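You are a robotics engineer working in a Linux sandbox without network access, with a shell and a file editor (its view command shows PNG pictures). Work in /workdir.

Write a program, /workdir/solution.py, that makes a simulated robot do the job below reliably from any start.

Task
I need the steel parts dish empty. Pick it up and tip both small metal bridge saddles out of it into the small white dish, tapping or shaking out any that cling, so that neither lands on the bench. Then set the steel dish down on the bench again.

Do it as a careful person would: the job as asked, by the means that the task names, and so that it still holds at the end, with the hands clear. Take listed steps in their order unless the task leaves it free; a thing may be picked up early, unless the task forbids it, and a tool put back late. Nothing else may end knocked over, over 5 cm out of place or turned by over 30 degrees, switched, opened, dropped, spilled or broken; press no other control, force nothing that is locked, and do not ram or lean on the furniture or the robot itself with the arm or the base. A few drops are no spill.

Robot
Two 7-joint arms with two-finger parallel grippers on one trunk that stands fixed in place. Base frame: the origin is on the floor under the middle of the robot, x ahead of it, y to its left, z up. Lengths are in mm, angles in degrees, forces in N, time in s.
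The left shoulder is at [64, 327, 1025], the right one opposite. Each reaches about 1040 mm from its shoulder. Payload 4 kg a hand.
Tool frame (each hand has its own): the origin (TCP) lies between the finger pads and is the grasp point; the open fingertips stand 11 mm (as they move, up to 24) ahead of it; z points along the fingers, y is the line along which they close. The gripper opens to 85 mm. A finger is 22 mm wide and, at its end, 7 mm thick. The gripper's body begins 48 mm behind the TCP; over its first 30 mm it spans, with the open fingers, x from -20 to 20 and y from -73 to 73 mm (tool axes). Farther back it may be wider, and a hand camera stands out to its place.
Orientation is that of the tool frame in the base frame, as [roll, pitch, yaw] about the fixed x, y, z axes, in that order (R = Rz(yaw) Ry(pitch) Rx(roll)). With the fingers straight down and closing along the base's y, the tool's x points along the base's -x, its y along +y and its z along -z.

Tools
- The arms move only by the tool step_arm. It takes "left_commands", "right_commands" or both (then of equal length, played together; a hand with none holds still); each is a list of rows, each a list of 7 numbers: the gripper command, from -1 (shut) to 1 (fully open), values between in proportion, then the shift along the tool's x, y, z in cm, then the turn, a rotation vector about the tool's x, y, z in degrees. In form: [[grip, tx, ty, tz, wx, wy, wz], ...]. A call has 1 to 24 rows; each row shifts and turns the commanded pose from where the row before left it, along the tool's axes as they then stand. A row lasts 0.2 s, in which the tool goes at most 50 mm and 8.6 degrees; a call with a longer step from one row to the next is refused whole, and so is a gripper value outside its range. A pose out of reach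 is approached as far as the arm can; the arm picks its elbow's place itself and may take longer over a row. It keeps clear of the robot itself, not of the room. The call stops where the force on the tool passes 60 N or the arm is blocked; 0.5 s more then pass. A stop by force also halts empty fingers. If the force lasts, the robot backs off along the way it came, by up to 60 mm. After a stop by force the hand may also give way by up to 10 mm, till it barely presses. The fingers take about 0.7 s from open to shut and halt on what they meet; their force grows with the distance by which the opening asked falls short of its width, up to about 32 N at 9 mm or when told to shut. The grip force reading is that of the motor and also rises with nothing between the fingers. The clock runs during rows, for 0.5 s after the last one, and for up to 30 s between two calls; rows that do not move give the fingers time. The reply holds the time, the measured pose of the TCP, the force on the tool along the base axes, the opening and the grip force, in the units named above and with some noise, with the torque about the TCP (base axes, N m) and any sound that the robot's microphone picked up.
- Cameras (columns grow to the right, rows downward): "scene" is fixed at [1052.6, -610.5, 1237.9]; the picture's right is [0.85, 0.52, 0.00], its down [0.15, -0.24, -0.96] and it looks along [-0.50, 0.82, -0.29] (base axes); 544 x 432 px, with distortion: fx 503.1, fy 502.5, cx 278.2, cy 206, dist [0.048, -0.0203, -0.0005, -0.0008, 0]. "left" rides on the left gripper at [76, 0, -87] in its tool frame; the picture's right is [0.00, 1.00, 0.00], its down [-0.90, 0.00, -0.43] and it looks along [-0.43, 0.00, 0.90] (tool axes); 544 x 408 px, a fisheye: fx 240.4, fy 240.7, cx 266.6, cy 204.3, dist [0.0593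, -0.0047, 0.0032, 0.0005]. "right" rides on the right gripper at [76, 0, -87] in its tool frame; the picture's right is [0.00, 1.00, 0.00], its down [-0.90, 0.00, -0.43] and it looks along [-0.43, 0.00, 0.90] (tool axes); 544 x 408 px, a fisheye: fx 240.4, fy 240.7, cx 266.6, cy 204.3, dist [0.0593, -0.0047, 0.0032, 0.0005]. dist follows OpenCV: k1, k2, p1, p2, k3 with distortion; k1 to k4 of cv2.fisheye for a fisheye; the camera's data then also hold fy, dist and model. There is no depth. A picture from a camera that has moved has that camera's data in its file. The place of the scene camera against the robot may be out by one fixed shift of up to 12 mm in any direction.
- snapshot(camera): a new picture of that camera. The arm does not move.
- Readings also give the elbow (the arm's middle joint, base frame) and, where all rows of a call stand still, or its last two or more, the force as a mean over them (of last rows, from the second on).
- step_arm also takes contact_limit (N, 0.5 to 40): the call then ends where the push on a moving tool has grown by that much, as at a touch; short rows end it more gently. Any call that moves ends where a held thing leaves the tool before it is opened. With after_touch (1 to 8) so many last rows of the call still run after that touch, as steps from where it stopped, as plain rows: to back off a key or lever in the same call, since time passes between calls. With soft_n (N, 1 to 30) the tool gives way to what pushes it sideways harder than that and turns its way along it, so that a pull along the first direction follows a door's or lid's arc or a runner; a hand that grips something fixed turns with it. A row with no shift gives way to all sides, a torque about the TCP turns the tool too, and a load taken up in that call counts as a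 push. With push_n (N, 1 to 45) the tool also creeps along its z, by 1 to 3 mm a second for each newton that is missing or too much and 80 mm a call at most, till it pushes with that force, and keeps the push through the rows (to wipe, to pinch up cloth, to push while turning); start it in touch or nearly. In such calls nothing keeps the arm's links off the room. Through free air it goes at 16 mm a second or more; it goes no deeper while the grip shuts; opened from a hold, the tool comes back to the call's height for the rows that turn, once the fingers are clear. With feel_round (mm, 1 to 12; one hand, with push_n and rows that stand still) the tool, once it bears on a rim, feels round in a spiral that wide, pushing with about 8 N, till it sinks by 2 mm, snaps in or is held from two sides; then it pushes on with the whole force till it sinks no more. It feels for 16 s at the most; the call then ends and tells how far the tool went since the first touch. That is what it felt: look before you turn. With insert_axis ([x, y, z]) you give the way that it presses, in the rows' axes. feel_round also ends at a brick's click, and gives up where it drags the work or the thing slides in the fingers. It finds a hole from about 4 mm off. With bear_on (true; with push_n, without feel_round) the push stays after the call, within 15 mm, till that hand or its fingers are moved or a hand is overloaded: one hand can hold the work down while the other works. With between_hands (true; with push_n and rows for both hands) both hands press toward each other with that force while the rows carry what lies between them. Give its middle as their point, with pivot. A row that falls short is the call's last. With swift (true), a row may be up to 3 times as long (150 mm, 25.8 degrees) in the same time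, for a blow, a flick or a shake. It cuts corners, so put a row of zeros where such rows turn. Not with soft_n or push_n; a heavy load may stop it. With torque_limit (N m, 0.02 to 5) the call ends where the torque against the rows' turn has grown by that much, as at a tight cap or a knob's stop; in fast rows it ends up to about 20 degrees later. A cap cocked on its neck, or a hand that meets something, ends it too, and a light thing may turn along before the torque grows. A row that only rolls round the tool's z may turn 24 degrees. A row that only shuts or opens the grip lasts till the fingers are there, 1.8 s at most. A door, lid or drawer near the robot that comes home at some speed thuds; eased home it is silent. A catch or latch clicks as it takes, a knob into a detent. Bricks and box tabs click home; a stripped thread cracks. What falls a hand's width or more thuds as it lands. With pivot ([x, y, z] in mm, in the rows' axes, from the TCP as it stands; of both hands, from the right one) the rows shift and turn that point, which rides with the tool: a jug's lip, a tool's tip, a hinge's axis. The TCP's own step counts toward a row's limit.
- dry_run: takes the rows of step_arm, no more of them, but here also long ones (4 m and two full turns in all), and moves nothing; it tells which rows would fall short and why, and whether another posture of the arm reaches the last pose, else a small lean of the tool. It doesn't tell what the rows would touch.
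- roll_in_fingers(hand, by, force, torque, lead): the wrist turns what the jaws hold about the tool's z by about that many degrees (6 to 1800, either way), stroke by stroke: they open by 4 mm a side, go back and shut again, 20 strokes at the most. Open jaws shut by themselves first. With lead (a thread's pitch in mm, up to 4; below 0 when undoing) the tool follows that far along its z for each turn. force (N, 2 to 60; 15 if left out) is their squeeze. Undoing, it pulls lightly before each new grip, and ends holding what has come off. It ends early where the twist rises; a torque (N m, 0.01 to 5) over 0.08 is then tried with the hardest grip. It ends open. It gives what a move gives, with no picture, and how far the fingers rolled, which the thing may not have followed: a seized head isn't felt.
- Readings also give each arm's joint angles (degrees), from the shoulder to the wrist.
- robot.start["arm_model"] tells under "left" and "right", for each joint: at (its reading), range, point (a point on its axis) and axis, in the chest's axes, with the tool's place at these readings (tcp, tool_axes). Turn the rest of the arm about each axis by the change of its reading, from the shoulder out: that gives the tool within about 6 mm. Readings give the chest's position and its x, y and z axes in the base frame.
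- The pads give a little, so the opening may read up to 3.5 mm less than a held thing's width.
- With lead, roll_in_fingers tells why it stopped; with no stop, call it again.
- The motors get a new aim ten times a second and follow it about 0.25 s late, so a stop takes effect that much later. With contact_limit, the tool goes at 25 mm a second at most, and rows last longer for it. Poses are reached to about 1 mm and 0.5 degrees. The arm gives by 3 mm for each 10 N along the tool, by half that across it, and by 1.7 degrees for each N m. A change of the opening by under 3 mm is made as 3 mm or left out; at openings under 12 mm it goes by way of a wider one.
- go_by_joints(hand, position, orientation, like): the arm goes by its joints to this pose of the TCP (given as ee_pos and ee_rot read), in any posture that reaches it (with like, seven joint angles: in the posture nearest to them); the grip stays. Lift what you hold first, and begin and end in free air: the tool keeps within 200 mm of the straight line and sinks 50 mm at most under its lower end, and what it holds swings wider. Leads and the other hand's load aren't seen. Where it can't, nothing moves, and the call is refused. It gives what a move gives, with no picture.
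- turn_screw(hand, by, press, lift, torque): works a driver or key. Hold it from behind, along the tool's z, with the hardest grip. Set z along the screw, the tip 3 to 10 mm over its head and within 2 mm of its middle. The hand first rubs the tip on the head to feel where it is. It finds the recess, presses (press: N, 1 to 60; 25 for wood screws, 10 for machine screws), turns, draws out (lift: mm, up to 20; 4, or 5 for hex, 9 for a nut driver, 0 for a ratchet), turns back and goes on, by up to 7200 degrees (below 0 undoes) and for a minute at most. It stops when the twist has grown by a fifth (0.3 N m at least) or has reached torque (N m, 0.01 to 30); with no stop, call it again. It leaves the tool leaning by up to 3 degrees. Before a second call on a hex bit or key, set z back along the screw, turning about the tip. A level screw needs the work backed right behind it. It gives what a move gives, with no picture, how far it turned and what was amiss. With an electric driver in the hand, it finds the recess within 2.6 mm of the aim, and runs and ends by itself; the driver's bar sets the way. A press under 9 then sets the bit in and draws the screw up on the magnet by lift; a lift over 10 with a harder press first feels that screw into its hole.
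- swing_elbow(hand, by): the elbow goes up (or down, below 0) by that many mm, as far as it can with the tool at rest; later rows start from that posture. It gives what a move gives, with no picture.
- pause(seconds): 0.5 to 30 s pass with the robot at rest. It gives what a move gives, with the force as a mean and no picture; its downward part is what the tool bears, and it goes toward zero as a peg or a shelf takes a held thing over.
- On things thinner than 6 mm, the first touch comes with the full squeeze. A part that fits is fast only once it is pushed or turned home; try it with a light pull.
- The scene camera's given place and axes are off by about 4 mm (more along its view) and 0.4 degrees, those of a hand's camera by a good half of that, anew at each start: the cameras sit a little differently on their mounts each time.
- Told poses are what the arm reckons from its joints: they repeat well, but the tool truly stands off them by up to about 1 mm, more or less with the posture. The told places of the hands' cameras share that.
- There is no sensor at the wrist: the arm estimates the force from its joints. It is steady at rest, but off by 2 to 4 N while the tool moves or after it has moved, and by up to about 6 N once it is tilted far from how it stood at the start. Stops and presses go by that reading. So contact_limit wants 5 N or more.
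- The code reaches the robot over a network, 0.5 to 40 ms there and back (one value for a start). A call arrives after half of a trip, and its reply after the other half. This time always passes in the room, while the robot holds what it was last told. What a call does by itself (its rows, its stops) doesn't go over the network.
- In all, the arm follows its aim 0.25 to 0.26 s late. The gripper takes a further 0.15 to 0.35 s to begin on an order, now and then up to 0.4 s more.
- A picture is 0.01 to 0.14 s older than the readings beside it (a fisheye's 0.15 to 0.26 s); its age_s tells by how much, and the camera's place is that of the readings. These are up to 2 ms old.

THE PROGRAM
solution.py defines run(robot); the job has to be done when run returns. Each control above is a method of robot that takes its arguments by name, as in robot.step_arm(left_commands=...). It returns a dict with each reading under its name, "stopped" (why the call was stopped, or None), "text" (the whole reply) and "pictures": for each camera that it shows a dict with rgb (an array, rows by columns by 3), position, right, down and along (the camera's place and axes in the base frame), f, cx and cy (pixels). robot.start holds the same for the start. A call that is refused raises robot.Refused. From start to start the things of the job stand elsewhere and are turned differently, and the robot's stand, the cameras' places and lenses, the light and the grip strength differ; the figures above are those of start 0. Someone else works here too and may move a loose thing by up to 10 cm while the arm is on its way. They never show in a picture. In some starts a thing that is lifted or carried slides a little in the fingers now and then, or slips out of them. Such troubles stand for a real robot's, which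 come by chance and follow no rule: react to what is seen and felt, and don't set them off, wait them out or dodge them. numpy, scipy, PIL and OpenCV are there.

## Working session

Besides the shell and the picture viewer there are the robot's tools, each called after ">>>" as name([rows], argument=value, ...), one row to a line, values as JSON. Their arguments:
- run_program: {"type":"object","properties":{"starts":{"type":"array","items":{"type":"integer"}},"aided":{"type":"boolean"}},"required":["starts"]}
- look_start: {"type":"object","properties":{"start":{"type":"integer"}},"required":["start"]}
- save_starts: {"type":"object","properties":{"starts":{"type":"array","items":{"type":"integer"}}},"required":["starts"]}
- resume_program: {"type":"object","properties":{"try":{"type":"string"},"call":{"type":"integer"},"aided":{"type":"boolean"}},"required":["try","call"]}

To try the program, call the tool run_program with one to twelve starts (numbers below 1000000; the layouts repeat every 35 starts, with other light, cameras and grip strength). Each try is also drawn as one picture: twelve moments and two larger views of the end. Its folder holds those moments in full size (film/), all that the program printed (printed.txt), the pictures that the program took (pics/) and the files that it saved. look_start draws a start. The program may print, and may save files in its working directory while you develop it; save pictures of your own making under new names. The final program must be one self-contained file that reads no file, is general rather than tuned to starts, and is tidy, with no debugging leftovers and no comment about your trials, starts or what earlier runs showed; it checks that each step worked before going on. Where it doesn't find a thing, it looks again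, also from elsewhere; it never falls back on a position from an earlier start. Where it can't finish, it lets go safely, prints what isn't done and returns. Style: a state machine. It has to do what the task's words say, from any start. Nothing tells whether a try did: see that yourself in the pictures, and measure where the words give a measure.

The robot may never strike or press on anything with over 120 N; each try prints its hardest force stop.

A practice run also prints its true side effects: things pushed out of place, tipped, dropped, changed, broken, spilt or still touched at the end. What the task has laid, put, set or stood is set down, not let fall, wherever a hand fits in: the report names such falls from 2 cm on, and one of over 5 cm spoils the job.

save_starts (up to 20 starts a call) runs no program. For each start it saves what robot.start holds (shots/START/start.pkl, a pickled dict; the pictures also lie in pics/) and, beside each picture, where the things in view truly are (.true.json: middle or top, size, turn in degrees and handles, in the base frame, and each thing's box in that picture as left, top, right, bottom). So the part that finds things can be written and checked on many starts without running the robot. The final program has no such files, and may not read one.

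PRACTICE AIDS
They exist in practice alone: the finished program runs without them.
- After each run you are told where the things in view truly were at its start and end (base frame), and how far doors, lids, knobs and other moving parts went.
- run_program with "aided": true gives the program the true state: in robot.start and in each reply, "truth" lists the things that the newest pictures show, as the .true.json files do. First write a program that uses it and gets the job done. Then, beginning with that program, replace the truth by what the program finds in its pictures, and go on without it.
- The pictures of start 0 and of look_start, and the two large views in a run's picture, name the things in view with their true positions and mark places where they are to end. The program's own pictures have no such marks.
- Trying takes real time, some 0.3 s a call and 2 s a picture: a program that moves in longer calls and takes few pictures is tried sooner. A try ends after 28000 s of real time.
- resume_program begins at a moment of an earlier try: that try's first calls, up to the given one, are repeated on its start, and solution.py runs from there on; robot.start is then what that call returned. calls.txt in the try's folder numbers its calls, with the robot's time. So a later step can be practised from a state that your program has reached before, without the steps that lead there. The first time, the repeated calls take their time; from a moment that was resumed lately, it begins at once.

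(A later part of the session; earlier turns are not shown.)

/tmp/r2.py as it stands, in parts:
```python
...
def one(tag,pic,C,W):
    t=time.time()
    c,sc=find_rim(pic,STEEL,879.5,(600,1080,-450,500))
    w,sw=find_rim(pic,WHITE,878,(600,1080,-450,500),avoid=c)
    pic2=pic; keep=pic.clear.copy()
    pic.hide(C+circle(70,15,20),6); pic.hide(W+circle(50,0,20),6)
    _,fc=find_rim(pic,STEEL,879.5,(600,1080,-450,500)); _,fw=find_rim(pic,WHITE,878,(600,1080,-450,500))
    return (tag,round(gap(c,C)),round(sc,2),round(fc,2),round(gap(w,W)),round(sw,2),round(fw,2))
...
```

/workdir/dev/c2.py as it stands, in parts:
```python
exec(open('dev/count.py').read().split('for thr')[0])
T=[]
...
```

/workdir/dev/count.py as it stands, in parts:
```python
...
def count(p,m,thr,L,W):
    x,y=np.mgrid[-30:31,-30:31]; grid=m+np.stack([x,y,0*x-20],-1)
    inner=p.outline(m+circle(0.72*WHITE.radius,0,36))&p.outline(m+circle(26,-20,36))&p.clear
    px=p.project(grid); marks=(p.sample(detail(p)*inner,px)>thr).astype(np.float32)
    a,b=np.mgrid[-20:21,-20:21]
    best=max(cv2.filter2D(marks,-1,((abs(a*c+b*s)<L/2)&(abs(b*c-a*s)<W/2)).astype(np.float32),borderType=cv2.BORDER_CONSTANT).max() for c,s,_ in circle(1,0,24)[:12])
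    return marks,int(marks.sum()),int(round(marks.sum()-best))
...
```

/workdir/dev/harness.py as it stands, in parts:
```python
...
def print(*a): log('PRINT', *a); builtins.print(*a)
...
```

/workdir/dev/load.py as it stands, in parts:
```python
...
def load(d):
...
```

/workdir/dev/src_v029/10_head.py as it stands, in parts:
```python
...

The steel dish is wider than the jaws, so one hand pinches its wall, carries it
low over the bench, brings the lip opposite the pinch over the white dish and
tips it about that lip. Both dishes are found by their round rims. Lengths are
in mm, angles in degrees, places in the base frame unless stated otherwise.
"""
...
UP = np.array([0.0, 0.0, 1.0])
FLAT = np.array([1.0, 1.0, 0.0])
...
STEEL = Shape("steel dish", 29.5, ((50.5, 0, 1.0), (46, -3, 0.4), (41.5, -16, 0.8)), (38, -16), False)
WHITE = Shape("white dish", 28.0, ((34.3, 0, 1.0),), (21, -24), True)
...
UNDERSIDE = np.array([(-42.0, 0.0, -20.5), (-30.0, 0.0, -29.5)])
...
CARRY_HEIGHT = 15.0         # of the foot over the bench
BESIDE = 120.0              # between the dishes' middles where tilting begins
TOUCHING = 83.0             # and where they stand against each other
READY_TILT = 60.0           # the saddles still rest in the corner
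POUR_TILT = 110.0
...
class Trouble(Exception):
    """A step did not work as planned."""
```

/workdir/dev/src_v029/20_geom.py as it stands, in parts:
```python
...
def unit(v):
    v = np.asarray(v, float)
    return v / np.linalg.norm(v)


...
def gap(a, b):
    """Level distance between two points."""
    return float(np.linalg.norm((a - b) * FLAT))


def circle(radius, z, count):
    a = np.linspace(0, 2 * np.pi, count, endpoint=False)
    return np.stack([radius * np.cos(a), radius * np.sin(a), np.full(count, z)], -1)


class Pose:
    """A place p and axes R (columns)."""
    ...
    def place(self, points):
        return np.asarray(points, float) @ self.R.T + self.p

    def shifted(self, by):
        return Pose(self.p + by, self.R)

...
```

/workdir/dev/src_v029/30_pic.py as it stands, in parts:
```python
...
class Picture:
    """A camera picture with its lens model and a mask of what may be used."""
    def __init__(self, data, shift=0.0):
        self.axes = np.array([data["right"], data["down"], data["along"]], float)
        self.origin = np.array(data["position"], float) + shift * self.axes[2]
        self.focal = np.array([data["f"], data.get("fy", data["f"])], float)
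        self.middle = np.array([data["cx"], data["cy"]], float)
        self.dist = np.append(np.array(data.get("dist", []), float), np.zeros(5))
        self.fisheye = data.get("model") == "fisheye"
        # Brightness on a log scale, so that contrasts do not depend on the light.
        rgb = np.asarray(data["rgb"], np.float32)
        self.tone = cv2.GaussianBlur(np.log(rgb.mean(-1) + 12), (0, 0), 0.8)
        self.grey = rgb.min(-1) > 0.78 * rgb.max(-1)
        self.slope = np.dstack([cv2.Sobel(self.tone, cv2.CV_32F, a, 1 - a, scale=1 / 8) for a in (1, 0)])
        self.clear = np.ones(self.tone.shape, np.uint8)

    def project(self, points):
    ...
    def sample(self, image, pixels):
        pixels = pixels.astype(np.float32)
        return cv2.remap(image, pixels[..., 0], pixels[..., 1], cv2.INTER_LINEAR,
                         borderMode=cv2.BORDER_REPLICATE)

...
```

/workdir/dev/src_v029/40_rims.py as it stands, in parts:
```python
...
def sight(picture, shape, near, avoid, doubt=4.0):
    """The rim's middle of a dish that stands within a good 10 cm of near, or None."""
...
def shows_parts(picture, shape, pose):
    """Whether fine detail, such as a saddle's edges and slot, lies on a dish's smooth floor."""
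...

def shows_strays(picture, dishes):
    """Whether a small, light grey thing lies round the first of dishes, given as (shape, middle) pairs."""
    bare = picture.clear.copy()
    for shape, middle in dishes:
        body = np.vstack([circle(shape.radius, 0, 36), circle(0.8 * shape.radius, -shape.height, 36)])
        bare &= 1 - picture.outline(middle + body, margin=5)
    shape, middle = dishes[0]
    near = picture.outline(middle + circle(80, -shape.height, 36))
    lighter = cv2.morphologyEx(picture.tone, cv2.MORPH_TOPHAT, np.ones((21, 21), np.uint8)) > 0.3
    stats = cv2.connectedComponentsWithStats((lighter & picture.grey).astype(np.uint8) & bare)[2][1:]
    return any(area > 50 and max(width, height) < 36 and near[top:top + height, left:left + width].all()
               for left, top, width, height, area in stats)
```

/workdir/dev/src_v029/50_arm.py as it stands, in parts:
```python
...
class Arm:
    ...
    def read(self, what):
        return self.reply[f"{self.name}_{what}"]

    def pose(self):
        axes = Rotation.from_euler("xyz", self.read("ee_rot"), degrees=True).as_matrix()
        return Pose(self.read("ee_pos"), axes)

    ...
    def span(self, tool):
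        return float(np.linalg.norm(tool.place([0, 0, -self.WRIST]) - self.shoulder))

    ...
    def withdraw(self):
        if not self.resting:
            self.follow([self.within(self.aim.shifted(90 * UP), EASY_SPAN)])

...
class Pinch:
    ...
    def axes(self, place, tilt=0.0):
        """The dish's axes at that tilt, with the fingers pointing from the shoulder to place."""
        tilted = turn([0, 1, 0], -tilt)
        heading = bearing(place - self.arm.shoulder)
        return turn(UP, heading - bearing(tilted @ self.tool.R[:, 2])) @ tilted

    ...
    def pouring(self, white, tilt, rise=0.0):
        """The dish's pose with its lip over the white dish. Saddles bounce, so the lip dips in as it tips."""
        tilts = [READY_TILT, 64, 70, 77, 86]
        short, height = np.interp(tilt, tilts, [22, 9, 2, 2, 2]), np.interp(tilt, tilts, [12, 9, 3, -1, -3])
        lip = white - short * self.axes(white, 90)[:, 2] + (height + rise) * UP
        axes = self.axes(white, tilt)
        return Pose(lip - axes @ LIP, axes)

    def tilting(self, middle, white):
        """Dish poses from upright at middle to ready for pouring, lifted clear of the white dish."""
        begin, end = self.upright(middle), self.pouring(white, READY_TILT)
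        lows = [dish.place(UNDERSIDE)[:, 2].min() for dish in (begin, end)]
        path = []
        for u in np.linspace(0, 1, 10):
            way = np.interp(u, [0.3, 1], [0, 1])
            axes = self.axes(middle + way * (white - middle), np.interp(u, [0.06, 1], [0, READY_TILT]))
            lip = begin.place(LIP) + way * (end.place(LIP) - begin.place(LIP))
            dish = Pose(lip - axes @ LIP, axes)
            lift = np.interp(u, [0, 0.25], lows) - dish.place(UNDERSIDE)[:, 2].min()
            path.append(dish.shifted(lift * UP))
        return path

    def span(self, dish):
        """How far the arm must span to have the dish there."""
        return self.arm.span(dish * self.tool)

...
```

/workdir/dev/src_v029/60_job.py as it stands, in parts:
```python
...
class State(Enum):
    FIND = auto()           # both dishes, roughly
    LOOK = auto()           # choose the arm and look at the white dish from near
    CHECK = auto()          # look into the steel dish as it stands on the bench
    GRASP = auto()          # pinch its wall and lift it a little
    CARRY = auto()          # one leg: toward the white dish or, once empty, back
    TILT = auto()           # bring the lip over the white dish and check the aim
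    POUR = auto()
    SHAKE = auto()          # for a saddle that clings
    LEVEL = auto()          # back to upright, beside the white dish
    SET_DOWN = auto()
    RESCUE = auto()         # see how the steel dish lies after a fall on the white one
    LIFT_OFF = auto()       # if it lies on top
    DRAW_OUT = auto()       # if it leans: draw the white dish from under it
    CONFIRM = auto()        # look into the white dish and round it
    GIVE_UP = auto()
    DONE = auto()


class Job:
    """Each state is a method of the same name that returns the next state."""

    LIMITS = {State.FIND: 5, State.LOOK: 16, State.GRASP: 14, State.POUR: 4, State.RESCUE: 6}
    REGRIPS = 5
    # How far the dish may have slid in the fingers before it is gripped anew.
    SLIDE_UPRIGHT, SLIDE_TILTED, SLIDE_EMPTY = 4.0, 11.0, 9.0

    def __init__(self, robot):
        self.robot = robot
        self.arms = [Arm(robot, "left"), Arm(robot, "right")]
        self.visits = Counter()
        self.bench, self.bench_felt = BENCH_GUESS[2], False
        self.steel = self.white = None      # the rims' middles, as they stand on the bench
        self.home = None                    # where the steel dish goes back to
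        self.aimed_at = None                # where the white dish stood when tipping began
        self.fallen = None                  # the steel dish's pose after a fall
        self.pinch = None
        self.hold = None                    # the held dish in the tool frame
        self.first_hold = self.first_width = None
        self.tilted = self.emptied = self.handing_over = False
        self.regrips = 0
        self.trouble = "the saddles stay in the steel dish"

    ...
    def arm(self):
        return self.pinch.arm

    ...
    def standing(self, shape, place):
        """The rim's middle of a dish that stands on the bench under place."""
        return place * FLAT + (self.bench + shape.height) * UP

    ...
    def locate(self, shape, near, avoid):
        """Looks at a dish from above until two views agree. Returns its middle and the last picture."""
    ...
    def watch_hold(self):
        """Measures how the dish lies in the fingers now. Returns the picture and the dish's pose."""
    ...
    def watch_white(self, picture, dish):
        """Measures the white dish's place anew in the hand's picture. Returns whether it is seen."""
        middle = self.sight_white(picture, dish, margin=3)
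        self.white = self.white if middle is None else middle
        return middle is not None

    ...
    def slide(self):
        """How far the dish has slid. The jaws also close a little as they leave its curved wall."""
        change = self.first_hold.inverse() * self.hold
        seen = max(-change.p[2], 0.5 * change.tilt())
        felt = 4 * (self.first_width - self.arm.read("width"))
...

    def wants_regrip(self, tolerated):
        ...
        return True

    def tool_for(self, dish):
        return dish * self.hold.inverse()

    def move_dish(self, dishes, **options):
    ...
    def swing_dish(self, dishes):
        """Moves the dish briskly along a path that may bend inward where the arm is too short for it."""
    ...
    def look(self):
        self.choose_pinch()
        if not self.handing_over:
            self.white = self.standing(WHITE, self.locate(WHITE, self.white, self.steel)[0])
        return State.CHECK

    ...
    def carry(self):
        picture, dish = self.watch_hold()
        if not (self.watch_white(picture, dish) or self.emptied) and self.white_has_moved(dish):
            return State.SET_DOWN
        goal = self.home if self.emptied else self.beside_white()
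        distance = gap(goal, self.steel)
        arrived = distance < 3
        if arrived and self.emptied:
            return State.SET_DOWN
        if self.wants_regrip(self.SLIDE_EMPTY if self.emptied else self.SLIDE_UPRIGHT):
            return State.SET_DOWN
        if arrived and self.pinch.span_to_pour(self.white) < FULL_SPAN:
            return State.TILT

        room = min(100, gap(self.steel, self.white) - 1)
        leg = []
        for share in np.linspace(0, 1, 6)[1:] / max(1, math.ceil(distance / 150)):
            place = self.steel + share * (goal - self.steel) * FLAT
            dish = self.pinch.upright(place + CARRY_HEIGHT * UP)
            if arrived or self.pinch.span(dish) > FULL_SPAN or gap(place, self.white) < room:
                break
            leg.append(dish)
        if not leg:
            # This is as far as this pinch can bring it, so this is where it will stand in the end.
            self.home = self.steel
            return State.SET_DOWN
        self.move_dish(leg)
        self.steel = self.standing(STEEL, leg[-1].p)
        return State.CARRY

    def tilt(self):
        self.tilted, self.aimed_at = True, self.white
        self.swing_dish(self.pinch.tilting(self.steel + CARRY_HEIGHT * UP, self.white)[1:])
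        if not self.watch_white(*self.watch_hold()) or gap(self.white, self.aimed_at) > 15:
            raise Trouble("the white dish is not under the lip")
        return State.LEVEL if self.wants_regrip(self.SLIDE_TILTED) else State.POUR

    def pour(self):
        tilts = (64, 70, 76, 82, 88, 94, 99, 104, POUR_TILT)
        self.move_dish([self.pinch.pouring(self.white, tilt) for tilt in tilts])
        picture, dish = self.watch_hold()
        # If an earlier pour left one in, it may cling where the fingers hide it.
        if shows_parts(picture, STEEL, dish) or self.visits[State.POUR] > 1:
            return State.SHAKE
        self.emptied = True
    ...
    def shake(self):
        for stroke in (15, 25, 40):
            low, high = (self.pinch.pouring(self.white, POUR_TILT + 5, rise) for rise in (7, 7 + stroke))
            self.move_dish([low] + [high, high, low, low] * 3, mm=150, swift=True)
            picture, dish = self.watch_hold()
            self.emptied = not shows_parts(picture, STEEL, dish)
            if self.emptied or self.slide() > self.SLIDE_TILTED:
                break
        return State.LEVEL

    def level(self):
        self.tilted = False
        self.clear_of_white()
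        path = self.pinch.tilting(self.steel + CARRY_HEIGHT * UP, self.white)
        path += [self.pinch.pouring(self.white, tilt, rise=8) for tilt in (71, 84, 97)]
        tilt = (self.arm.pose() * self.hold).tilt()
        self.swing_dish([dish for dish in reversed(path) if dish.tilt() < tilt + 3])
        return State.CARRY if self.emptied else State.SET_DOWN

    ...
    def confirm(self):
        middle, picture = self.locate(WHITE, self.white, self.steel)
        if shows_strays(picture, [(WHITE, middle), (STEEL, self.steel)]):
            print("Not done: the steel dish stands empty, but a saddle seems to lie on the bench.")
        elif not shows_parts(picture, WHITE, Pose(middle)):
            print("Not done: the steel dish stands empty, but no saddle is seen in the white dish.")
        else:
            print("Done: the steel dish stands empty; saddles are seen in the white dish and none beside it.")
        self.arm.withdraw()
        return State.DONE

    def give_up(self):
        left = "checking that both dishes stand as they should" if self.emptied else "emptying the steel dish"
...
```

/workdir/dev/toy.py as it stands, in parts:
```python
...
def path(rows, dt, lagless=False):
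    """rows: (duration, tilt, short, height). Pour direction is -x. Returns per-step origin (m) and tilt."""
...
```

View /workdir/dev/v.png

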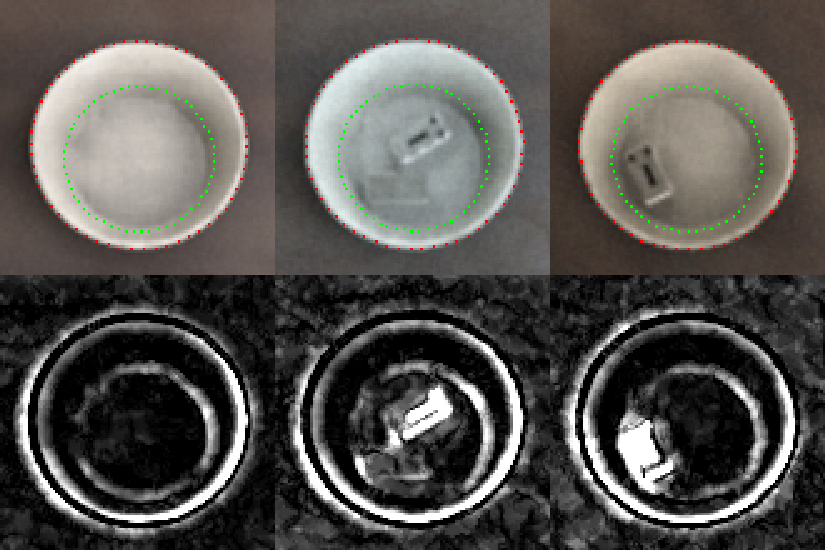

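```bash
cd /workdir && cat > dev/c3.py <<'E'
import glob,json,os
exec(open('dev/count.py').read().split('for thr')[0])
if not os.path.exists('dev/befores.pkl'):
    B=[]
    for d,p,m in P:
        fs=[f for f in sorted(glob.glob(d+'/pics/*.json'))[3:-4] if 'scene' not in f and 'true' not in f]; got=None
        for f in fs:
            j=json.load(open(f))
            if np.linalg.norm(np.array(j['position'])-p.origin)<25:
                j['rgb']=cv2.imread(f[:-5]+'.png')[:,:,::-1].copy(); q=Picture(j); w=sight(q,WHITE,m,None)
                if w is not None and not shows_parts(q,WHITE,Pose(w)): got=(j,w)
        B.append(got)
    pickle.dump(B,open('dev/befores.pkl','wb'))
B=pickle.load(open('dev/befores.pkl','rb')); print('no before',[d for (d,_,_),b in zip(P,B) if b is None])
x,y=np.mgrid[-30:31,-30:31]
def floor(p,m): return p.sample(p.tone,p.project(m+np.stack([x,y,0*x-21],-1)))
def marks(p,m,b,thr,R=25):
    ch=floor(p,m)-floor(Picture(b[0]),b[1]); ins=np.hypot(x,y)<R
    A=np.stack([x[ins]*0+1,x[ins],y[ins]],-1).astype(float); w=np.ones(len(A))
    for _ in range(8): c=np.linalg.lstsq(A*w[:,None],ch[ins]*w,rcond=None)[0]; w=1/np.sqrt(abs(ch[ins]-A@c)+.005)
    r=ch-c[0]-c[1]*x-c[2]*y
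    return r*ins,((abs(r)>thr)&ins).astype(np.float32)
def rest(mk,L,W):
    a,b=np.mgrid[-20:21,-20:21]
    return int(round(mk.sum()-max(cv2.filter2D(mk,-1,((abs(a*c+b*s)<L/2)&(abs(b*c-a*s)<W/2)).astype(np.float32),borderType=cv2.BORDER_CONSTANT).max() for c,s,_ in circle(1,0,24)[:12])))
Q=[(d,p,m,b) for (d,p,m),b in zip(P,B) if b]
for thr in (0.06,0.08,0.1):
  for L,W in ((26,16),(28,20)):
    R=[(d[-4:],int((k:=marks(p,m,b,thr)[1]).sum()),rest(k,L,W)) for d,p,m,b in Q]
    print(thr,L,W,'singles',[r for r in R if r[0] in('2052','3037','3025')],'lowest',sorted(r[2] for r in R if r[0] not in('2052','3037','3025'))[:22])
tiles=[]
for d,p,m,b in Q:
    t=cv2.resize(np.clip(128+marks(p,m,b,0.06)[0]*600,0,255).astype(np.uint8)[::-1,::-1],(92,92)); cv2.putText(t,d[-4:],(0,9),0,0.33,255,1); tiles.append(t)
while len(tiles)%12: tiles.append(0*tiles[0])
cv2.imwrite('dev/v.png',np.vstack([np.hstack(tiles[i:i+12]) for i in range(0,len(tiles),12)]))
E
python3 dev/c3.py
```

```text
no before ['runs/026_start2044', 'runs/027_start104', 'runs/027_start96', 'runs/027_start97', 'runs/027_start98']
0.06 26 16 singles [('2052', 491, 160), ('3025', 37, 7), ('3037', 445, 171)] lowest [228, 240, 258, 277, 290, 299, 303, 303, 308, 309, 312, 313, 317, 328, 343, 360, 363, 363, 376, 380, 380, 382]
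0.06 28 20 singles [('2052', 491, 133), ('3025', 37, 7), ('3037', 445, 163)] lowest [167, 188, 200, 211, 218, 230, 234, 245, 254, 254, 257, 264, 268, 273, 283, 287, 287, 293, 298, 301, 306, 307]
0.08 26 16 singles [('2052', 322, 33), ('3025', 14, 0), ('3037', 275, 34)] lowest [98, 123, 129, 156, 162, 169, 171, 174, 175, 178, 185, 190, 193, 195, 197, 197, 208, 219, 219, 222, 225, 232]
0.08 28 20 singles [('2052', 322, 26), ('3025', 14, 0), ('3037', 275, 34)] lowest [69, 90, 112, 115, 116, 120, 128, 131, 139, 140, 145, 146, 152, 152, 153, 158, 161, 162, 164, 164, 167, 170]
0.1 26 16 singles [('2052', 245, 3), ('3025', 6, 0), ('3037', 209, 2)] lowest [32, 61, 76, 79, 79, 86, 93, 98, 110, 118, 119, 119, 121, 122, 127, 127, 128, 131, 133, 136, 139, 141]
0.1 28 20 singles [('2052', 245, 1), ('3025', 6, 0), ('3037', 209, 2)] lowest [17, 38, 49, 50, 54, 61, 67, 71, 76, 81, 85, 85, 88, 90, 91, 91, 95, 95, 97, 99, 101, 105]
```

View /workdir/dev/v.png

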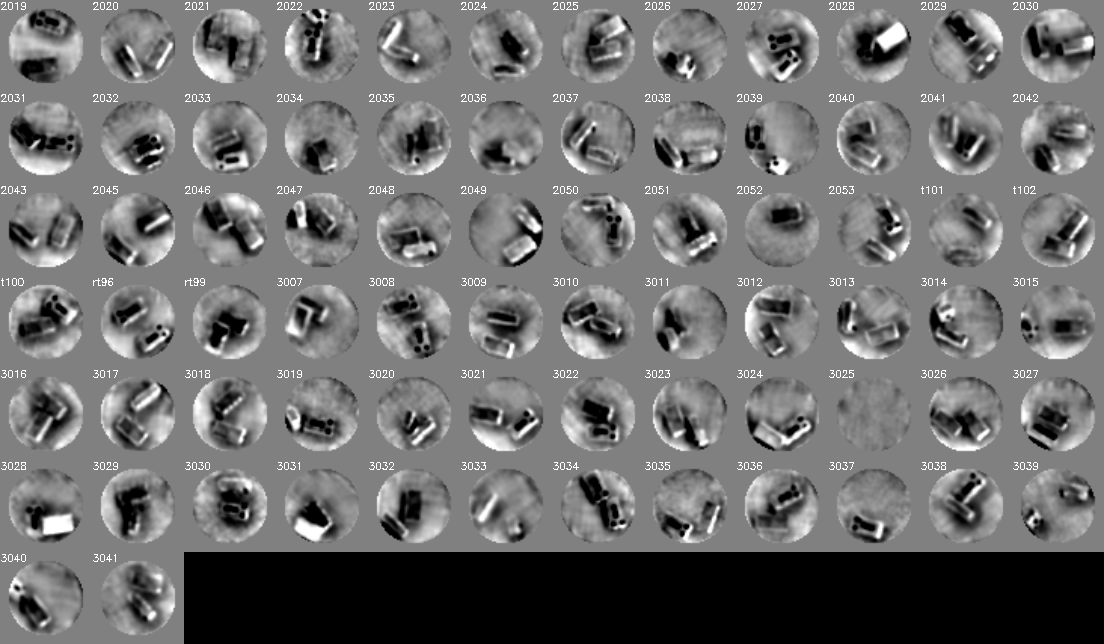

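```bash
cd /workdir && python3 - <<'E'
import re
def sub(f, a, b):
    s=open(f).read(); assert s.count(a)==1,(f,a,s.count(a)); open(f,'w').write(s.replace(a,b))
sub('src/10_head.py','''The steel dish is wider than the jaws, so one hand pinches its wall, carries it
low over the bench, brings the lip opposite the pinch over the white dish and
tips it about that lip. Both dishes are found by their round rims. Lengths are
in mm, angles in degrees, places in the base frame unless stated otherwise.''',
'''The steel dish is wider than the jaws, so one hand pinches its wall, carries and
tilts it low over the bench, lifts the lip opposite the pinch over the white dish
and tips it about that lip. Both dishes are found by their round rims. Lengths are
in mm, angles in degrees, places in the base frame unless stated otherwise.''')
sub('src/10_head.py','''BESIDE = 120.0 ''','''TILT_HEIGHT = 8.0           # of its lowest edge while tilting: a fall from higher throws the saddles out
BESIDE = 120.0 ''')
sub('src/40_rims.py','''def shows_strays(''','''def white_floor(picture, middle):
    """The tones of the white dish's floor in cells of 1 mm, and 0 round it."""
    x, y = np.mgrid[-30:31, -30:31]
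    pixels = picture.project(middle + np.dstack([x, y, np.full_like(x, WHITE.floor[1] + 3)]))
    return picture.sample(picture.tone, pixels) * (np.hypot(x, y) < 25)


def count_saddles(floor, bare_floor):
    """0, 1 or 2: two if more of the white dish's floor has changed than one saddle can cover."""
    change, inside = floor - bare_floor, floor > 0
    marks = np.float32(inside & (np.abs(change - np.median(change[inside])) > 0.1))
    x, y = np.mgrid[-20:21, -20:21]
    saddles = [(abs(x * c + y * s) < 13) & (abs(y * c - x * s) < 8) for c, s, _ in circle(1, 0, 24)[:12]]
    covered = max(cv2.filter2D(marks, -1, np.float32(saddle)).max() for saddle in saddles)
    return 0 if covered < 40 else 1 if marks.sum() - covered < 35 else 2


def shows_strays(''')
s=open('src/50_arm.py').read()
a=s.index('    def tilting(self'); b=s.index('    def span(self, dish)')
s=s[:a]+'''    def tilting(self, middle, white):
        """Dish poses from upright at middle to ready for pouring: low over the bench, beside the white dish."""
        toward, path = unit((white - middle) * FLAT), []
        for u in np.linspace(0, 1, 10):
            dish = Pose(middle, self.axes(middle, u * READY_TILT))
            room = min(gap(point, white) for point in dish.place(circle(STEEL.radius, 0, 36))) - WHITE.radius
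            low = white[2] - WHITE.height + np.interp(u, [0, 0.3], [CARRY_HEIGHT, TILT_HEIGHT])
            lift = low - dish.place(UNDERSIDE)[:, 2].min()
            path.append(dish.shifted(u * np.clip(room - 12, 0, 80) * toward + lift * UP))
        return path

    def raised(self, dish, white):
        """The dish, lifted till it can pass over the white one."""
        return dish.shifted(max(white[2] + 8 - dish.place(UNDERSIDE)[:, 2].min(), 0) * UP)

'''+s[b:]
open('src/50_arm.py','w').write(s)
f='src/60_job.py'
sub(f,'''    TILT = auto()           # bring the lip over the white dish and check the aim
''','''    TILT = auto()           # beside the white dish, as far as the saddles stay in
    AIM = auto()            # if that hides the white dish: look with the lip over it
''')
sub(f,'''        self.fallen = None  ''','''        self.bare_floor = 0.0               # how its floor looked while empty
        self.fallen = None  ''')
sub(f,'''            self.white = self.standing(WHITE, self.locate(WHITE, self.white, self.steel)[0])
''','''            middle, picture = self.locate(WHITE, self.white, self.steel)
            self.white = self.standing(WHITE, middle)
            if not self.visits[State.TILT]:
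                self.bare_floor = white_floor(picture, middle)
''')
s=open(f).read()
a=s.index('    def tilt(self'); b=s.index('        picture, dish = self.watch_hold()\n        # If an earlier')
s=s[:a]+'''    def tilt(self):
        self.tilted, self.aimed_at = True, self.white
        self.swing_dish(self.pinch.tilting(self.steel, self.white)[1:])
        return self.ready_to_pour() if self.watch_white(*self.watch_hold()) else State.AIM

    def aim(self):
        self.move_dish(self.way_to_pour([READY_TILT]))
        if not self.watch_white(*self.watch_hold()):
            raise Trouble("the white dish is not seen under the lip")
        return self.ready_to_pour()

    def pour(self):
        self.move_dish(self.way_to_pour([64, 70, 76, 82, 88, 94, 99, 104, POUR_TILT]))
'''+s[b:]
open(f,'w').write(s)
sub(f,'''    def tool_for(self, dish):''','''    def ready_to_pour(self):
        if gap(self.white, self.aimed_at) > 15:
            raise Trouble("the white dish has moved")
        return State.LEVEL if self.wants_regrip(self.SLIDE_TILTED) else State.POUR

    def way_to_pour(self, tilts):
        """Dish poses: up from where it is, then with its lip over the white dish at those tilts."""
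        first = self.pinch.raised(self.arm.aim * self.hold, self.white)
        return [first] + [self.pinch.pouring(self.white, tilt) for tilt in tilts]

    def tool_for(self, dish):''')
sub(f,'''        path = self.pinch.tilting(self.steel + CARRY_HEIGHT * UP, self.white)
        path += [self.pinch.pouring(self.white, tilt, rise=8) for tilt in (71, 84, 97)]
        tilt = (self.arm.pose() * self.hold).tilt()
        self.swing_dish([dish for dish in reversed(path) if dish.tilt() < tilt + 3])
''','''        held = self.arm.pose() * self.hold
        path = self.pinch.tilting(self.steel, self.white)
        if held.p[2] > path[-1].p[2] + 12:
            path.append(self.pinch.raised(path[-1], self.white))
            path += [self.pinch.pouring(self.white, tilt, rise=8) for tilt in (71, 84, 97)]
        self.swing_dish([dish for dish in reversed(path) if dish.tilt() < held.tilt() + 3])
''')
s=open(f).read()
a=s.index('        if shows_strays(picture'); b=s.index('        self.arm.withdraw()\n        return State.DONE\n\n    def give_up')
s=s[:a]+'''        count = count_saddles(white_floor(picture, middle), self.bare_floor)
        if shows_strays(picture, [(WHITE, middle), (STEEL, self.steel)]):
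            print("Not done: the steel dish stands empty, but a saddle seems to lie on the bench.")
        elif count == 2:
            print("Done: the steel dish stands empty and both saddles are seen in the white dish.")
        elif self.visits[State.CONFIRM] == 1:
            return State.CONFIRM
        elif count == 1:
            print("Not confirmed: the steel dish stands empty, but only one saddle shows in the white dish.")
        else:
            print("Not done: the steel dish stands empty, but no saddle is seen in the white dish.")
'''+s[b:]
open(f,'w').write(s)
E
cat src/*.py > dev/new.py; awk 'length>110{print FILENAME": "FNR": "length}' src/*.py
cat > dev/c4.py <<'E'
import sys,pickle,cv2,numpy as np
sys.path.insert(0,'dev'); from new import *
D=pickle.load(open('dev/whites.pkl','rb')); B=pickle.load(open('dev/befores.pkl','rb')); R=[]
for (d,j,m,s),b in zip(D,B):
    if not b: continue
    fl=white_floor(Picture(j),m); bf=white_floor(Picture(b[0]),b[1]); change=fl-bf; ins=fl>0
    marks=np.float32(ins&(abs(change-np.median(change[ins]))>0.1)); x,y=np.mgrid[-20:21,-20:21]
    cov=max(cv2.filter2D(marks,-1,np.float32((abs(x*c+y*s)<13)&(abs(y*c-x*s)<8))).max() for c,s,_ in circle(1,0,24)[:12])
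    R.append((round(marks.sum()-cov),round(cov),d[-4:],count_saddles(fl,bf)))
print(sorted(R)[:14]); print(sorted(r[1] for r in R)[:8])
E
python3 dev/c4.py
```

```text
src/50_arm.py: 161: 112
[(-5, 10, '3025', 0), (56, 306, '3037', 2), (129, 341, '2026', 2), (133, 341, '2036', 2), (151, 380, '2034', 2), (151, 389, '2052', 2), (153, 367, '3011', 2), (154, 251, '3039', 2), (164, 383, '3040', 2), (182, 237, '2049', 2), (184, 317, '3015', 2), (184, 355, '2039', 2), (191, 379, '3019', 2), (198, 342, '3020', 2)]
[10, 185, 205, 224, 236, 237, 246, 251]
```

```bash
cd /workdir && cat > dev/c4.py <<'E'
import sys,pickle,cv2,numpy as np
sys.path.insert(0,'dev'); from new import *
D=pickle.load(open('dev/whites.pkl','rb')); B=pickle.load(open('dev/befores.pkl','rb'))
F=[(d[-4:],white_floor(Picture(j),m),white_floor(Picture(b[0]),b[1])) for (d,j,m,s),b in zip(D,B) if b]
x,y=np.mgrid[-20:21,-20:21]; K=[np.float32((abs(x*c+y*s)<13)&(abs(y*c-x*s)<8)) for c,s,_ in circle(1,0,24)[:12]]
def gauss(ch,ins,sg): return ch-cv2.GaussianBlur(ch,(0,0),sg)/(cv2.GaussianBlur(np.float32(ins),(0,0),sg)+1e-6)
def plane(ch,ins,_):
    X,Y=np.mgrid[-30:31,-30:31]; A=np.dstack([X*0+1,X,Y]).astype(float); return ch-A@np.linalg.lstsq(A[ins],ch[ins],rcond=None)[0]
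for name,f,arg,thrs in (('plane',plane,0,(0.08,0.1)),('g',gauss,3,(0.035,0.05)),('g',gauss,5,(0.05,0.065,0.08)),('g',gauss,8,(0.07,0.09))):
  for thr in thrs:
    R=[]
    for d,fl,bf in F:
        ins=fl>0; marks=np.float32(ins&(abs(f(np.float32(fl-bf),ins,arg))>thr))
        cov=max(cv2.filter2D(marks,-1,k,borderType=cv2.BORDER_CONSTANT).max() for k in K); R.append((round(marks.sum()-cov),round(cov),d))
    S=('3025','3037','2052'); print(name,arg,thr,[r for r in R if r[2] in S],sorted(r[0] for r in R if r[2] not in S)[:10],'mincov',min(r[1] for r in R if r[2] not in S))
E
python3 dev/c4.py
```

```text
plane 0 0.08 [(146, 231, '2052'), (0, 9, '3025'), (141, 198, '3037')] [103, 149, 159, 167, 169, 174, 181, 183, 185, 188] mincov 182
plane 0 0.1 [(29, 191, '2052'), (0, 4, '3025'), (34, 161, '3037')] [41, 76, 80, 81, 95, 99, 105, 111, 113, 116] mincov 134
g 3 0.035 [(38, 209, '2052'), (18, 17, '3025'), (65, 303, '3037')] [136, 146, 152, 174, 177, 206, 207, 207, 216, 223] mincov 164
g 3 0.05 [(1, 135, '2052'), (1, 4, '3025'), (17, 264, '3037')] [41, 47, 48, 54, 66, 80, 94, 95, 98, 99] mincov 119
g 5 0.05 [(20, 183, '2052'), (8, 16, '3025'), (43, 274, '3037')] [112, 117, 142, 158, 163, 164, 179, 194, 201, 204] mincov 171
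g 5 0.065 [(2, 144, '2052'), (1, 7, '3025'), (11, 239, '3037')] [35, 45, 56, 57, 77, 80, 85, 91, 110, 111] mincov 118
g 5 0.08 [(0, 105, '2052'), (0, 3, '3025'), (2, 201, '3037')] [12, 15, 23, 24, 24, 40, 46, 54, 57, 62] mincov 91
g 8 0.07 [(12, 180, '2052'), (0, 9, '3025'), (14, 225, '3037')] [79, 79, 83, 92, 113, 133, 141, 148, 155, 157] mincov 160
g 8 0.09 [(0, 143, '2052'), (0, 3, '3025'), (1, 179, '3037')] [19, 27, 28, 40, 44, 46, 66, 71, 80, 81] mincov 114
```

```bash
cd /workdir && python3 - <<'E'
def sub(f, a, b):
    s=open(f).read(); assert s.count(a)==1,(f,a,s.count(a)); open(f,'w').write(s.replace(a,b))
s=open('src/40_rims.py').read()
a=s.index('def white_floor'); b=s.index('def shows_strays')
s=s[:a]+'''def white_floor(picture, middle):
    """The white dish's floor in cells of 1 mm: how much lighter each one is than its surroundings."""
    x, y = np.mgrid[-30:31, -30:31]
    inside = np.float32(np.hypot(x, y) < 25)
    pixels = picture.project(middle + np.dstack([x, y, np.full_like(x, WHITE.floor[1] + 3)]))
    tone = inside * picture.sample(picture.tone, pixels)
    return tone - inside * cv2.GaussianBlur(tone, (0, 0), 8) / cv2.GaussianBlur(inside, (0, 0), 8)


def count_saddles(floor, bare_floor):
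    """0, 1 or 2: two if more of the white dish's floor has changed than one saddle can cover."""
    changed = np.float32(np.abs(floor - bare_floor) > 0.07)
    x, y = np.mgrid[-20:21, -20:21]
    saddles = [(abs(x * c + y * s) < 13) & (abs(y * c - x * s) < 8) for c, s, _ in circle(1, 0, 24)[:12]]
    covered = max(cv2.filter2D(np.pad(changed, 20), -1, np.float32(saddle)).max() for saddle in saddles)
    return 0 if covered < 60 else 1 if changed.sum() - covered < 55 else 2


'''+s[b:]
open('src/40_rims.py','w').write(s)
sub('src/60_job.py','''        elif self.visits[State.CONFIRM] == 1:
            return State.CONFIRM
''','')
sub('src/50_arm.py','"""Dish poses from upright at middle to ready for pouring: low over the bench, beside the white dish."""','"""Dish poses from upright at middle to ready for pouring, low over the bench by the white dish."""')
E
cat src/*.py > dev/new.py; awk 'length>110{print FILENAME": "FNR": "length}' src/*.py
python3 - <<'E'
import sys,pickle; sys.path.insert(0,'/workdir/dev'); from new import *
D=pickle.load(open('/workdir/dev/whites.pkl','rb')); B=pickle.load(open('/workdir/dev/befores.pkl','rb'))
R=[(d[-4:],count_saddles(white_floor(Picture(j),m),white_floor(Picture(b[0]),b[1]))) for (d,j,m,s),b in zip(D,B) if b]
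print(Counter(r[1] for r in R),[r for r in R if r[1]<2])
E
cat src/*.py dev/harness.py > solution.py; cat dev/sum.sh dev/brief.sh
```

```text
Counter({2: 71, 1: 2, 0: 1}) [('2052', 1), ('3025', 0), ('3037', 1)]
#!/bin/bash
# short summary of harness logs
for d in "$@"; do echo "== $d $(grep -m1 pinch $d/log.txt) $(grep -h END $d/log.txt | tr -d "' {}:" | sed 's/FIND1,//; s/CONFIRM1//')"; 
grep -h '^   hold' $d/log.txt | awk '{printf "%s ", $NF}'; echo
awk '/^TILT/{f=1} /^(POUR|LEVEL)/{f=0} f&&/TRUE/' $d/log.txt | tr -d '\n' | sed 's/   TRUE//g; s/\.0//g'; grep -h landed $d/log.txt | sed 's/.*up)/ landed/; s/\.0//g'; grep -h 'TEXT\|Traceback\|Error' $d/log.txt | cut -c1-200; done
#!/bin/bash
for d in "$@"; do echo -n "${d##*start}:$(grep -h landed $d/log.txt | sed 's/.*up)//; s/\.0//g' | tr -d ' ') "; grep -h 'TEXT\|Traceback\|Error' $d/log.txt | cut -c1-200; done; echo
```

>>> run_program(starts=[33,26,14,29], aided=true)

```text
start 33: the program ran to its end; ended at 58 s after 40 calls; force stops 0; side effects: none; picture: runs/032_start33/film.png
truly, at the start (base frame, mm): steel parts dish middle [800.0, -100.0, 865.0], turned -90.0 degrees; small oil dish middle [842.0, 34.0, 864.0], turned 38.0 degrees; bridge saddle middle [800.0, -115.0, 867.0], turned -90.0 degrees; bridge saddle middle [800.0, -85.0, 867.0], turned -90.0 degrees
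truly, at the end (base frame, mm): steel parts dish middle [803.0, -100.0, 865.0], turned -88.0 degrees; small oil dish middle [842.0, 34.0, 864.0], turned 38.0 degrees; bridge saddle middle [833.0, 44.0, 864.0], turned -37.0 degrees
truly, parts that move: felt polishing wheel turns from 0 (shut) to 360 (open) degrees: -0 at the start, -0 to -0 on the way, -0 at the end; rotary tool switch slides from 0 (shut) to 8 (open) mm: 0 at the start, 0 to 0 on the way, 0 at the end
Done: the steel dish stands empty and both saddles are seen in the white dish.

start 26: the program ran to its end; ended at 62 s after 44 calls; force stops 0; side effects: none; picture: runs/032_start26/film.png
truly, at the start (base frame, mm): steel parts dish middle [900.0, -100.0, 865.0], turned -90.0 degrees; small oil dish middle [936.0, 145.0, 864.0], turned -67.0 degrees; bridge saddle middle [900.0, -115.0, 867.0], turned -90.0 degrees; bridge saddle middle [900.0, -85.0, 867.0], turned -90.0 degrees
truly, at the end (base frame, mm): steel parts dish middle [897.0, -99.0, 865.0], turned -87.0 degrees; small oil dish middle [936.0, 145.0, 864.0], turned -67.0 degrees; bridge saddle middle [922.0, 147.0, 857.0], turned -4.0 degrees; bridge saddle middle [933.0, 155.0, 861.0], turned 131.0 degrees
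truly, parts that move: felt polishing wheel turns from 0 (shut) to 360 (open) degrees: -0 at the start, -0 to -0 on the way, -0 at the end; low e tuning key turns from 0 (shut) to 360 (open) degrees: 0 at the start, 0 to 0 on the way, 0 at the end; a string tuning key turns from 0 (shut) to 360 (open) degrees: 0 at the start, 0 to 0 on the way, 0 at the end
Done: the steel dish stands empty and both saddles are seen in the white dish.

start 14: the program ran to its end; ended at 69 s after 50 calls; force stops 0; side effects: none; picture: runs/032_start14/film.png
truly, at the start (base frame, mm): steel parts dish middle [900.0, -150.0, 865.0], turned -90.0 degrees; small oil dish middle [907.0, 167.0, 864.0], turned -112.0 degrees; bridge saddle middle [900.0, -165.0, 867.0], turned -90.0 degrees; bridge saddle middle [900.0, -135.0, 867.0], turned -90.0 degrees
truly, at the end (base frame, mm): steel parts dish middle [898.0, -146.0, 865.0], turned -81.0 degrees; small oil dish middle [907.0, 167.0, 864.0], turned -112.0 degrees; bridge saddle middle [913.0, 179.0, 864.0], turned -83.0 degrees; bridge saddle middle [907.0, 162.0, 857.0], turned -27.0 degrees
truly, parts that move: low e tuning key turns from 0 (shut) to 360 (open) degrees: 0 at the start, 0 to 0 on the way, 0 at the end; a string tuning key turns from 0 (shut) to 360 (open) degrees: 0 at the start, 0 to 0 on the way, 0 at the end; d string tuning key turns from 0 (shut) to 360 (open) degrees: 0 at the start, 0 to 0 on the way, 0 at the end; felt polishing wheel turns from 0 (shut) to 360 (open) degrees: -0 at the start, -0 to -0 on the way, -0 at the end
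Done: the steel dish stands empty and both saddles are seen in the white dish.

start 29: the program ran to its end; ended at 61 s after 41 calls; force stops 0; side effects: none; picture: runs/032_start29/film.png
truly, at the start (base frame, mm): steel parts dish middle [850.0, -150.0, 865.0], turned -90.0 degrees; small oil dish middle [735.0, -124.0, 864.0], turned -86.0 degrees; bridge saddle middle [850.0, -165.0, 867.0], turned -90.0 degrees; bridge saddle middle [850.0, -135.0, 867.0], turned -90.0 degrees
truly, at the end (base frame, mm): steel parts dish middle [851.0, -152.0, 865.0], turned -93.0 degrees; small oil dish middle [735.0, -124.0, 864.0], turned -86.0 degrees; bridge saddle middle [729.0, -115.0, 857.0], turned 136.0 degrees
truly, parts that move: felt polishing wheel turns from 0 (shut) to 360 (open) degrees: -0 at the start, -0 to -0 on the way, -0 at the end
Done: the steel dish stands empty and both saddles are seen in the white dish.
```

```bash
cd /workdir && for s in 33 26 14 29; do d=runs/032_start$s; echo "== $s"; awk '/^TILT/{f=1} /^CARRY/{if(f)exit} f' $d/log.txt | grep -v '   fit\|   rim\|parts' | cut -c1-150; grep -h 'landed' $d/log.txt; done; python3 - <<'E'
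import cv2,numpy as np,pickle
T=[]
for s in (33,26,14,29):
    d=f'/workdir/runs/032_start{s}'; P=pickle.load(open(d+'/pictures.pkl','rb')); n=[i for i,p in enumerate(P) if p[0]=='tilt'][0]
    T.append(cv2.resize(cv2.imread(f'{d}/ov_{n:02d}.jpg'),None,fx=.62,fy=.62,interpolation=cv2.INTER_AREA))
cv2.imwrite('/workdir/dev/v.png',np.hstack(T))
E
```

```text
== 33
TILT t 25.1
   mv r 27.8 True [1.2, 0.3] [22, 46, 4, 80, 16, 1, 32] F [-0.1, 1.0, -3.4] 
   hold [-2.2, -6.1, -10.6] 3 w 2.4 slide 10.7
   TRUE err [1.2, -1.3, 1.5] tilt 63 [61] saddles [[-28.0, 9.0, 3.0], [-33.0, -8.0, 3.0]]
   TRUE white err True [0.2, -1.0, -0.7]
POUR t 27.8
   mv r 31.2 True [1.5, 0.4] [50, 63, 36, 92, -8, -55, 60] F [0.3, 1.8, -4.9] 
   hold [-2.7, -7.4, -8.1] 2 w 2.7 slide 8.8
   TRUE err [1.3, -2.5, 1.1] tilt 107 [105] saddles []
LEVEL t 31.2
   mv r 35.5 True [0.8, 0.3] [14, 44, 4, 81, -26, 15, -2] F [1.8, 0.6, -3.4] 
   TRUE landed (out, side, up) [[11.0, 7.0, -0.0], [12.0, -1.0, -5.0]]
== 26
TILT t 26.7
   mv l 29.7 True [0.2, 0.3] [16, 58, -3, 59, -18, 2, -26] F [2.5, 0.7, -0.4] 
   hold [0.8, -3.2, 2.0] 4 w 5.6 slide 0.9
   TRUE err [-2.4, 2.6, 1.5] tilt 63 [60] saddles [[-29.0, 6.0, 3.0], [-31.0, -14.0, 4.0]]
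   TRUE white err True [3.6, 0.6, -2.2]
POUR t 29.7
   mv l 32.8 True [0.6, 0.3] [-13, 71, -42, 80, 10, -47, -55] F [4.2, -0.8, -0.6] 
   hold [-2.0, 0.5, -1.4] 2 w 5.6 slide 0.7
   TRUE err [-4.6, 5.0, -1.6] tilt 108 [106] saddles []
LEVEL t 32.8
   mv l 37.0 True [1.1, 0.6] [25, 60, 5, 59, 0, 7, 20] F [3.4, -0.2, -1.2] 
   TRUE landed (out, side, up) [[8.0, -12.0, -7.0], [10.0, 2.0, -3.0]]
== 14
TILT t 30.6
   mv l 33.4 True [0.8, 0.9] [10, 55, -12, 69, -18, -6, -16] F [-2.5, -0.2, -0.8] 
   hold [1.2, -4.6, -0.1] 5 w 5.7 slide 2.1
   TRUE err [-2.5, -0.2, -0.2] tilt 61 [59] saddles [[-29.0, 5.0, 4.0], [-31.0, -15.0, 5.0]]
   TRUE white err True [2.1, -0.8, -1.6]
POUR t 33.4
   mv l 36.6 True [0.7, 0.7] [-20, 71, -48, 87, 12, -50, -48] F [-3.7, 2.9, 1.9] 
   hold [-0.6, -2.3, -1.1] 2 w 6.1 slide 0.5
   TRUE err [-5.1, 2.1, -3.8] tilt 105 [104] saddles []
LEVEL t 36.6
   mv l 40.6 True [1.0, 0.7] [24, 57, 4, 66, 10, 3, 9] F [-3.0, 0.9, 1.2] 
   TRUE landed (out, side, up) [[9.0, 10.0, -0.0], [-5.0, -2.0, -7.0]]
== 29
TILT t 26.9
   mv r 29.9 True [0.8, 0.8] [12, 43, -1, 85, 44, 1, 8] F [2.0, -1.5, -3.2] 
   hold [0.3, -0.9, 0.6] 4 w 4.8 slide 1.9
   TRUE err [0.7, 1.5, -0.2] tilt 61 [58] saddles [[-24.0, 4.0, 3.0], [-34.0, -0.0, 3.0]]
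   TRUE white err True [2.7, 0.2, -1.0]
POUR t 29.9
   mv r 33.1 True [1.0, 0.7] [48, 57, 40, 123, -5, -76, 55] F [2.5, -1.9, -4.0] 
   hold [0.5, -1.0, 1.4] 2 w 5.2 slide 0.5
   TRUE err [0.7, 1.0, -0.1] tilt 106 [105] saddles []
LEVEL t 33.1
   mv r 37.5 True [1.6, 0.6] [4, 49, -8, 74, 3, 16, -27] F [1.3, -1.3, -3.7] 
   TRUE landed (out, side, up) [[2.0, -12.0, -7.0], [9.0, 6.0, -7.0]]
```

View /workdir/dev/v.png

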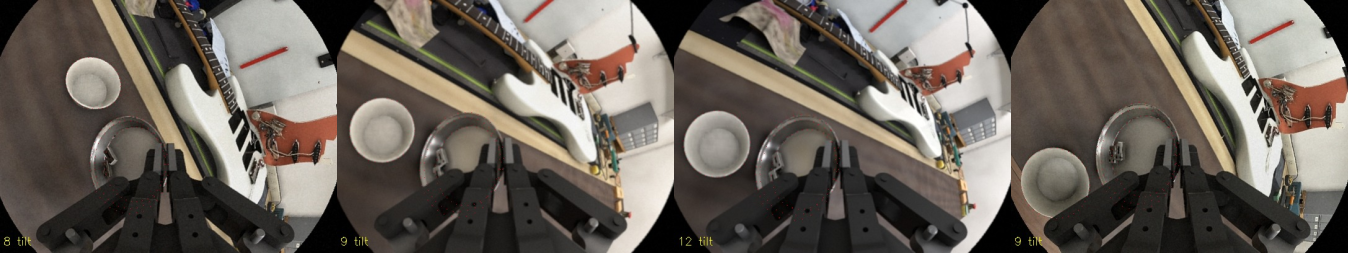

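```bash
cd /workdir && python3 - <<'E'
def sub(f, a, b):
    s=open(f).read(); assert s.count(a)==1,(f,a,s.count(a)); open(f,'w').write(s.replace(a,b))
f='src/60_job.py'
sub(f,'SLIDE_UPRIGHT, SLIDE_TILTED, SLIDE_EMPTY = 4.0, 11.0, 9.0','SLIDE_UPRIGHT, SLIDE_TILTED, SLIDE_POURING, SLIDE_EMPTY = 4.0, 5.5, 11.0, 9.0')
sub(f,'def ready_to_pour(self):','def ready_to_pour(self, tolerated):')
sub(f,'self.wants_regrip(self.SLIDE_TILTED) else','self.wants_regrip(tolerated) else')
sub(f,'return self.ready_to_pour() if self','return self.ready_to_pour(self.SLIDE_TILTED) if self')
sub(f,'return self.ready_to_pour()\n','return self.ready_to_pour(self.SLIDE_POURING)\n')
sub(f,'self.slide() > self.SLIDE_TILTED','self.slide() > self.SLIDE_POURING')
E
cat src/*.py dev/harness.py > solution.py; python3 dev/slides.py 'runs/01[0-8]_*' 2>/dev/null | tr ';' '\n' | grep -v ' -$' | cut -c1-110 | tail -25
```

```text
010_start78 | c1 c1 c2 t1 p2 c4 c4 c3
 010_start81 | c1 c1 t1 p1 c3 c4
010_start83 | c0 c0 t2 p1 c10 | c0 DROP-CARRY5 | c0 DROP-CARRY6 | c0 c0
010_start85 | c1 c3 DROP-TILT5 | c0 t0 p0 c1 c0 c1
 010_start90 | c6 | c1 c1 t1 p1 c1 c1
010_start91 | c0 c4 t4 p4 c12 | c1 c0
010_start92 | c0 c0 t3 p3 c10 | c0 c0
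010_start93 | c2 c2 t4 p2 c2 c2
 011_start100 | c0 c0 c0 t0 p2 c7 c6 DROP-CARRY6 | c12 | c2 c2
 011_start103 | c1 c4 | c1 t8 p8 c10
011_start104 | c0 c0 c3 t3 p2 c5 c5 c5
 011_start96 | c0 c2 t2 p3 c8 c8
 012_start102 | c0 c5 t9 p8 DROP-LEVEL13 | c0 DROP-CARRY5 | c0 c0
012_start96 | c1 c4 t6 p6 c6 c6
 013_start102 | c0 c0 | c0 DROP-TILT7 | c2 t0 p1 c6 c10
013_start96 | c0 c2 t5
 014_start100 | c0 c0 c0 t3 r7 | c1 c0 c1
 014_start96 | c0 c0 t1 r1 | c0 t2 p1 s2 c2 DROP-CARRY5 | c0 c0
 
```

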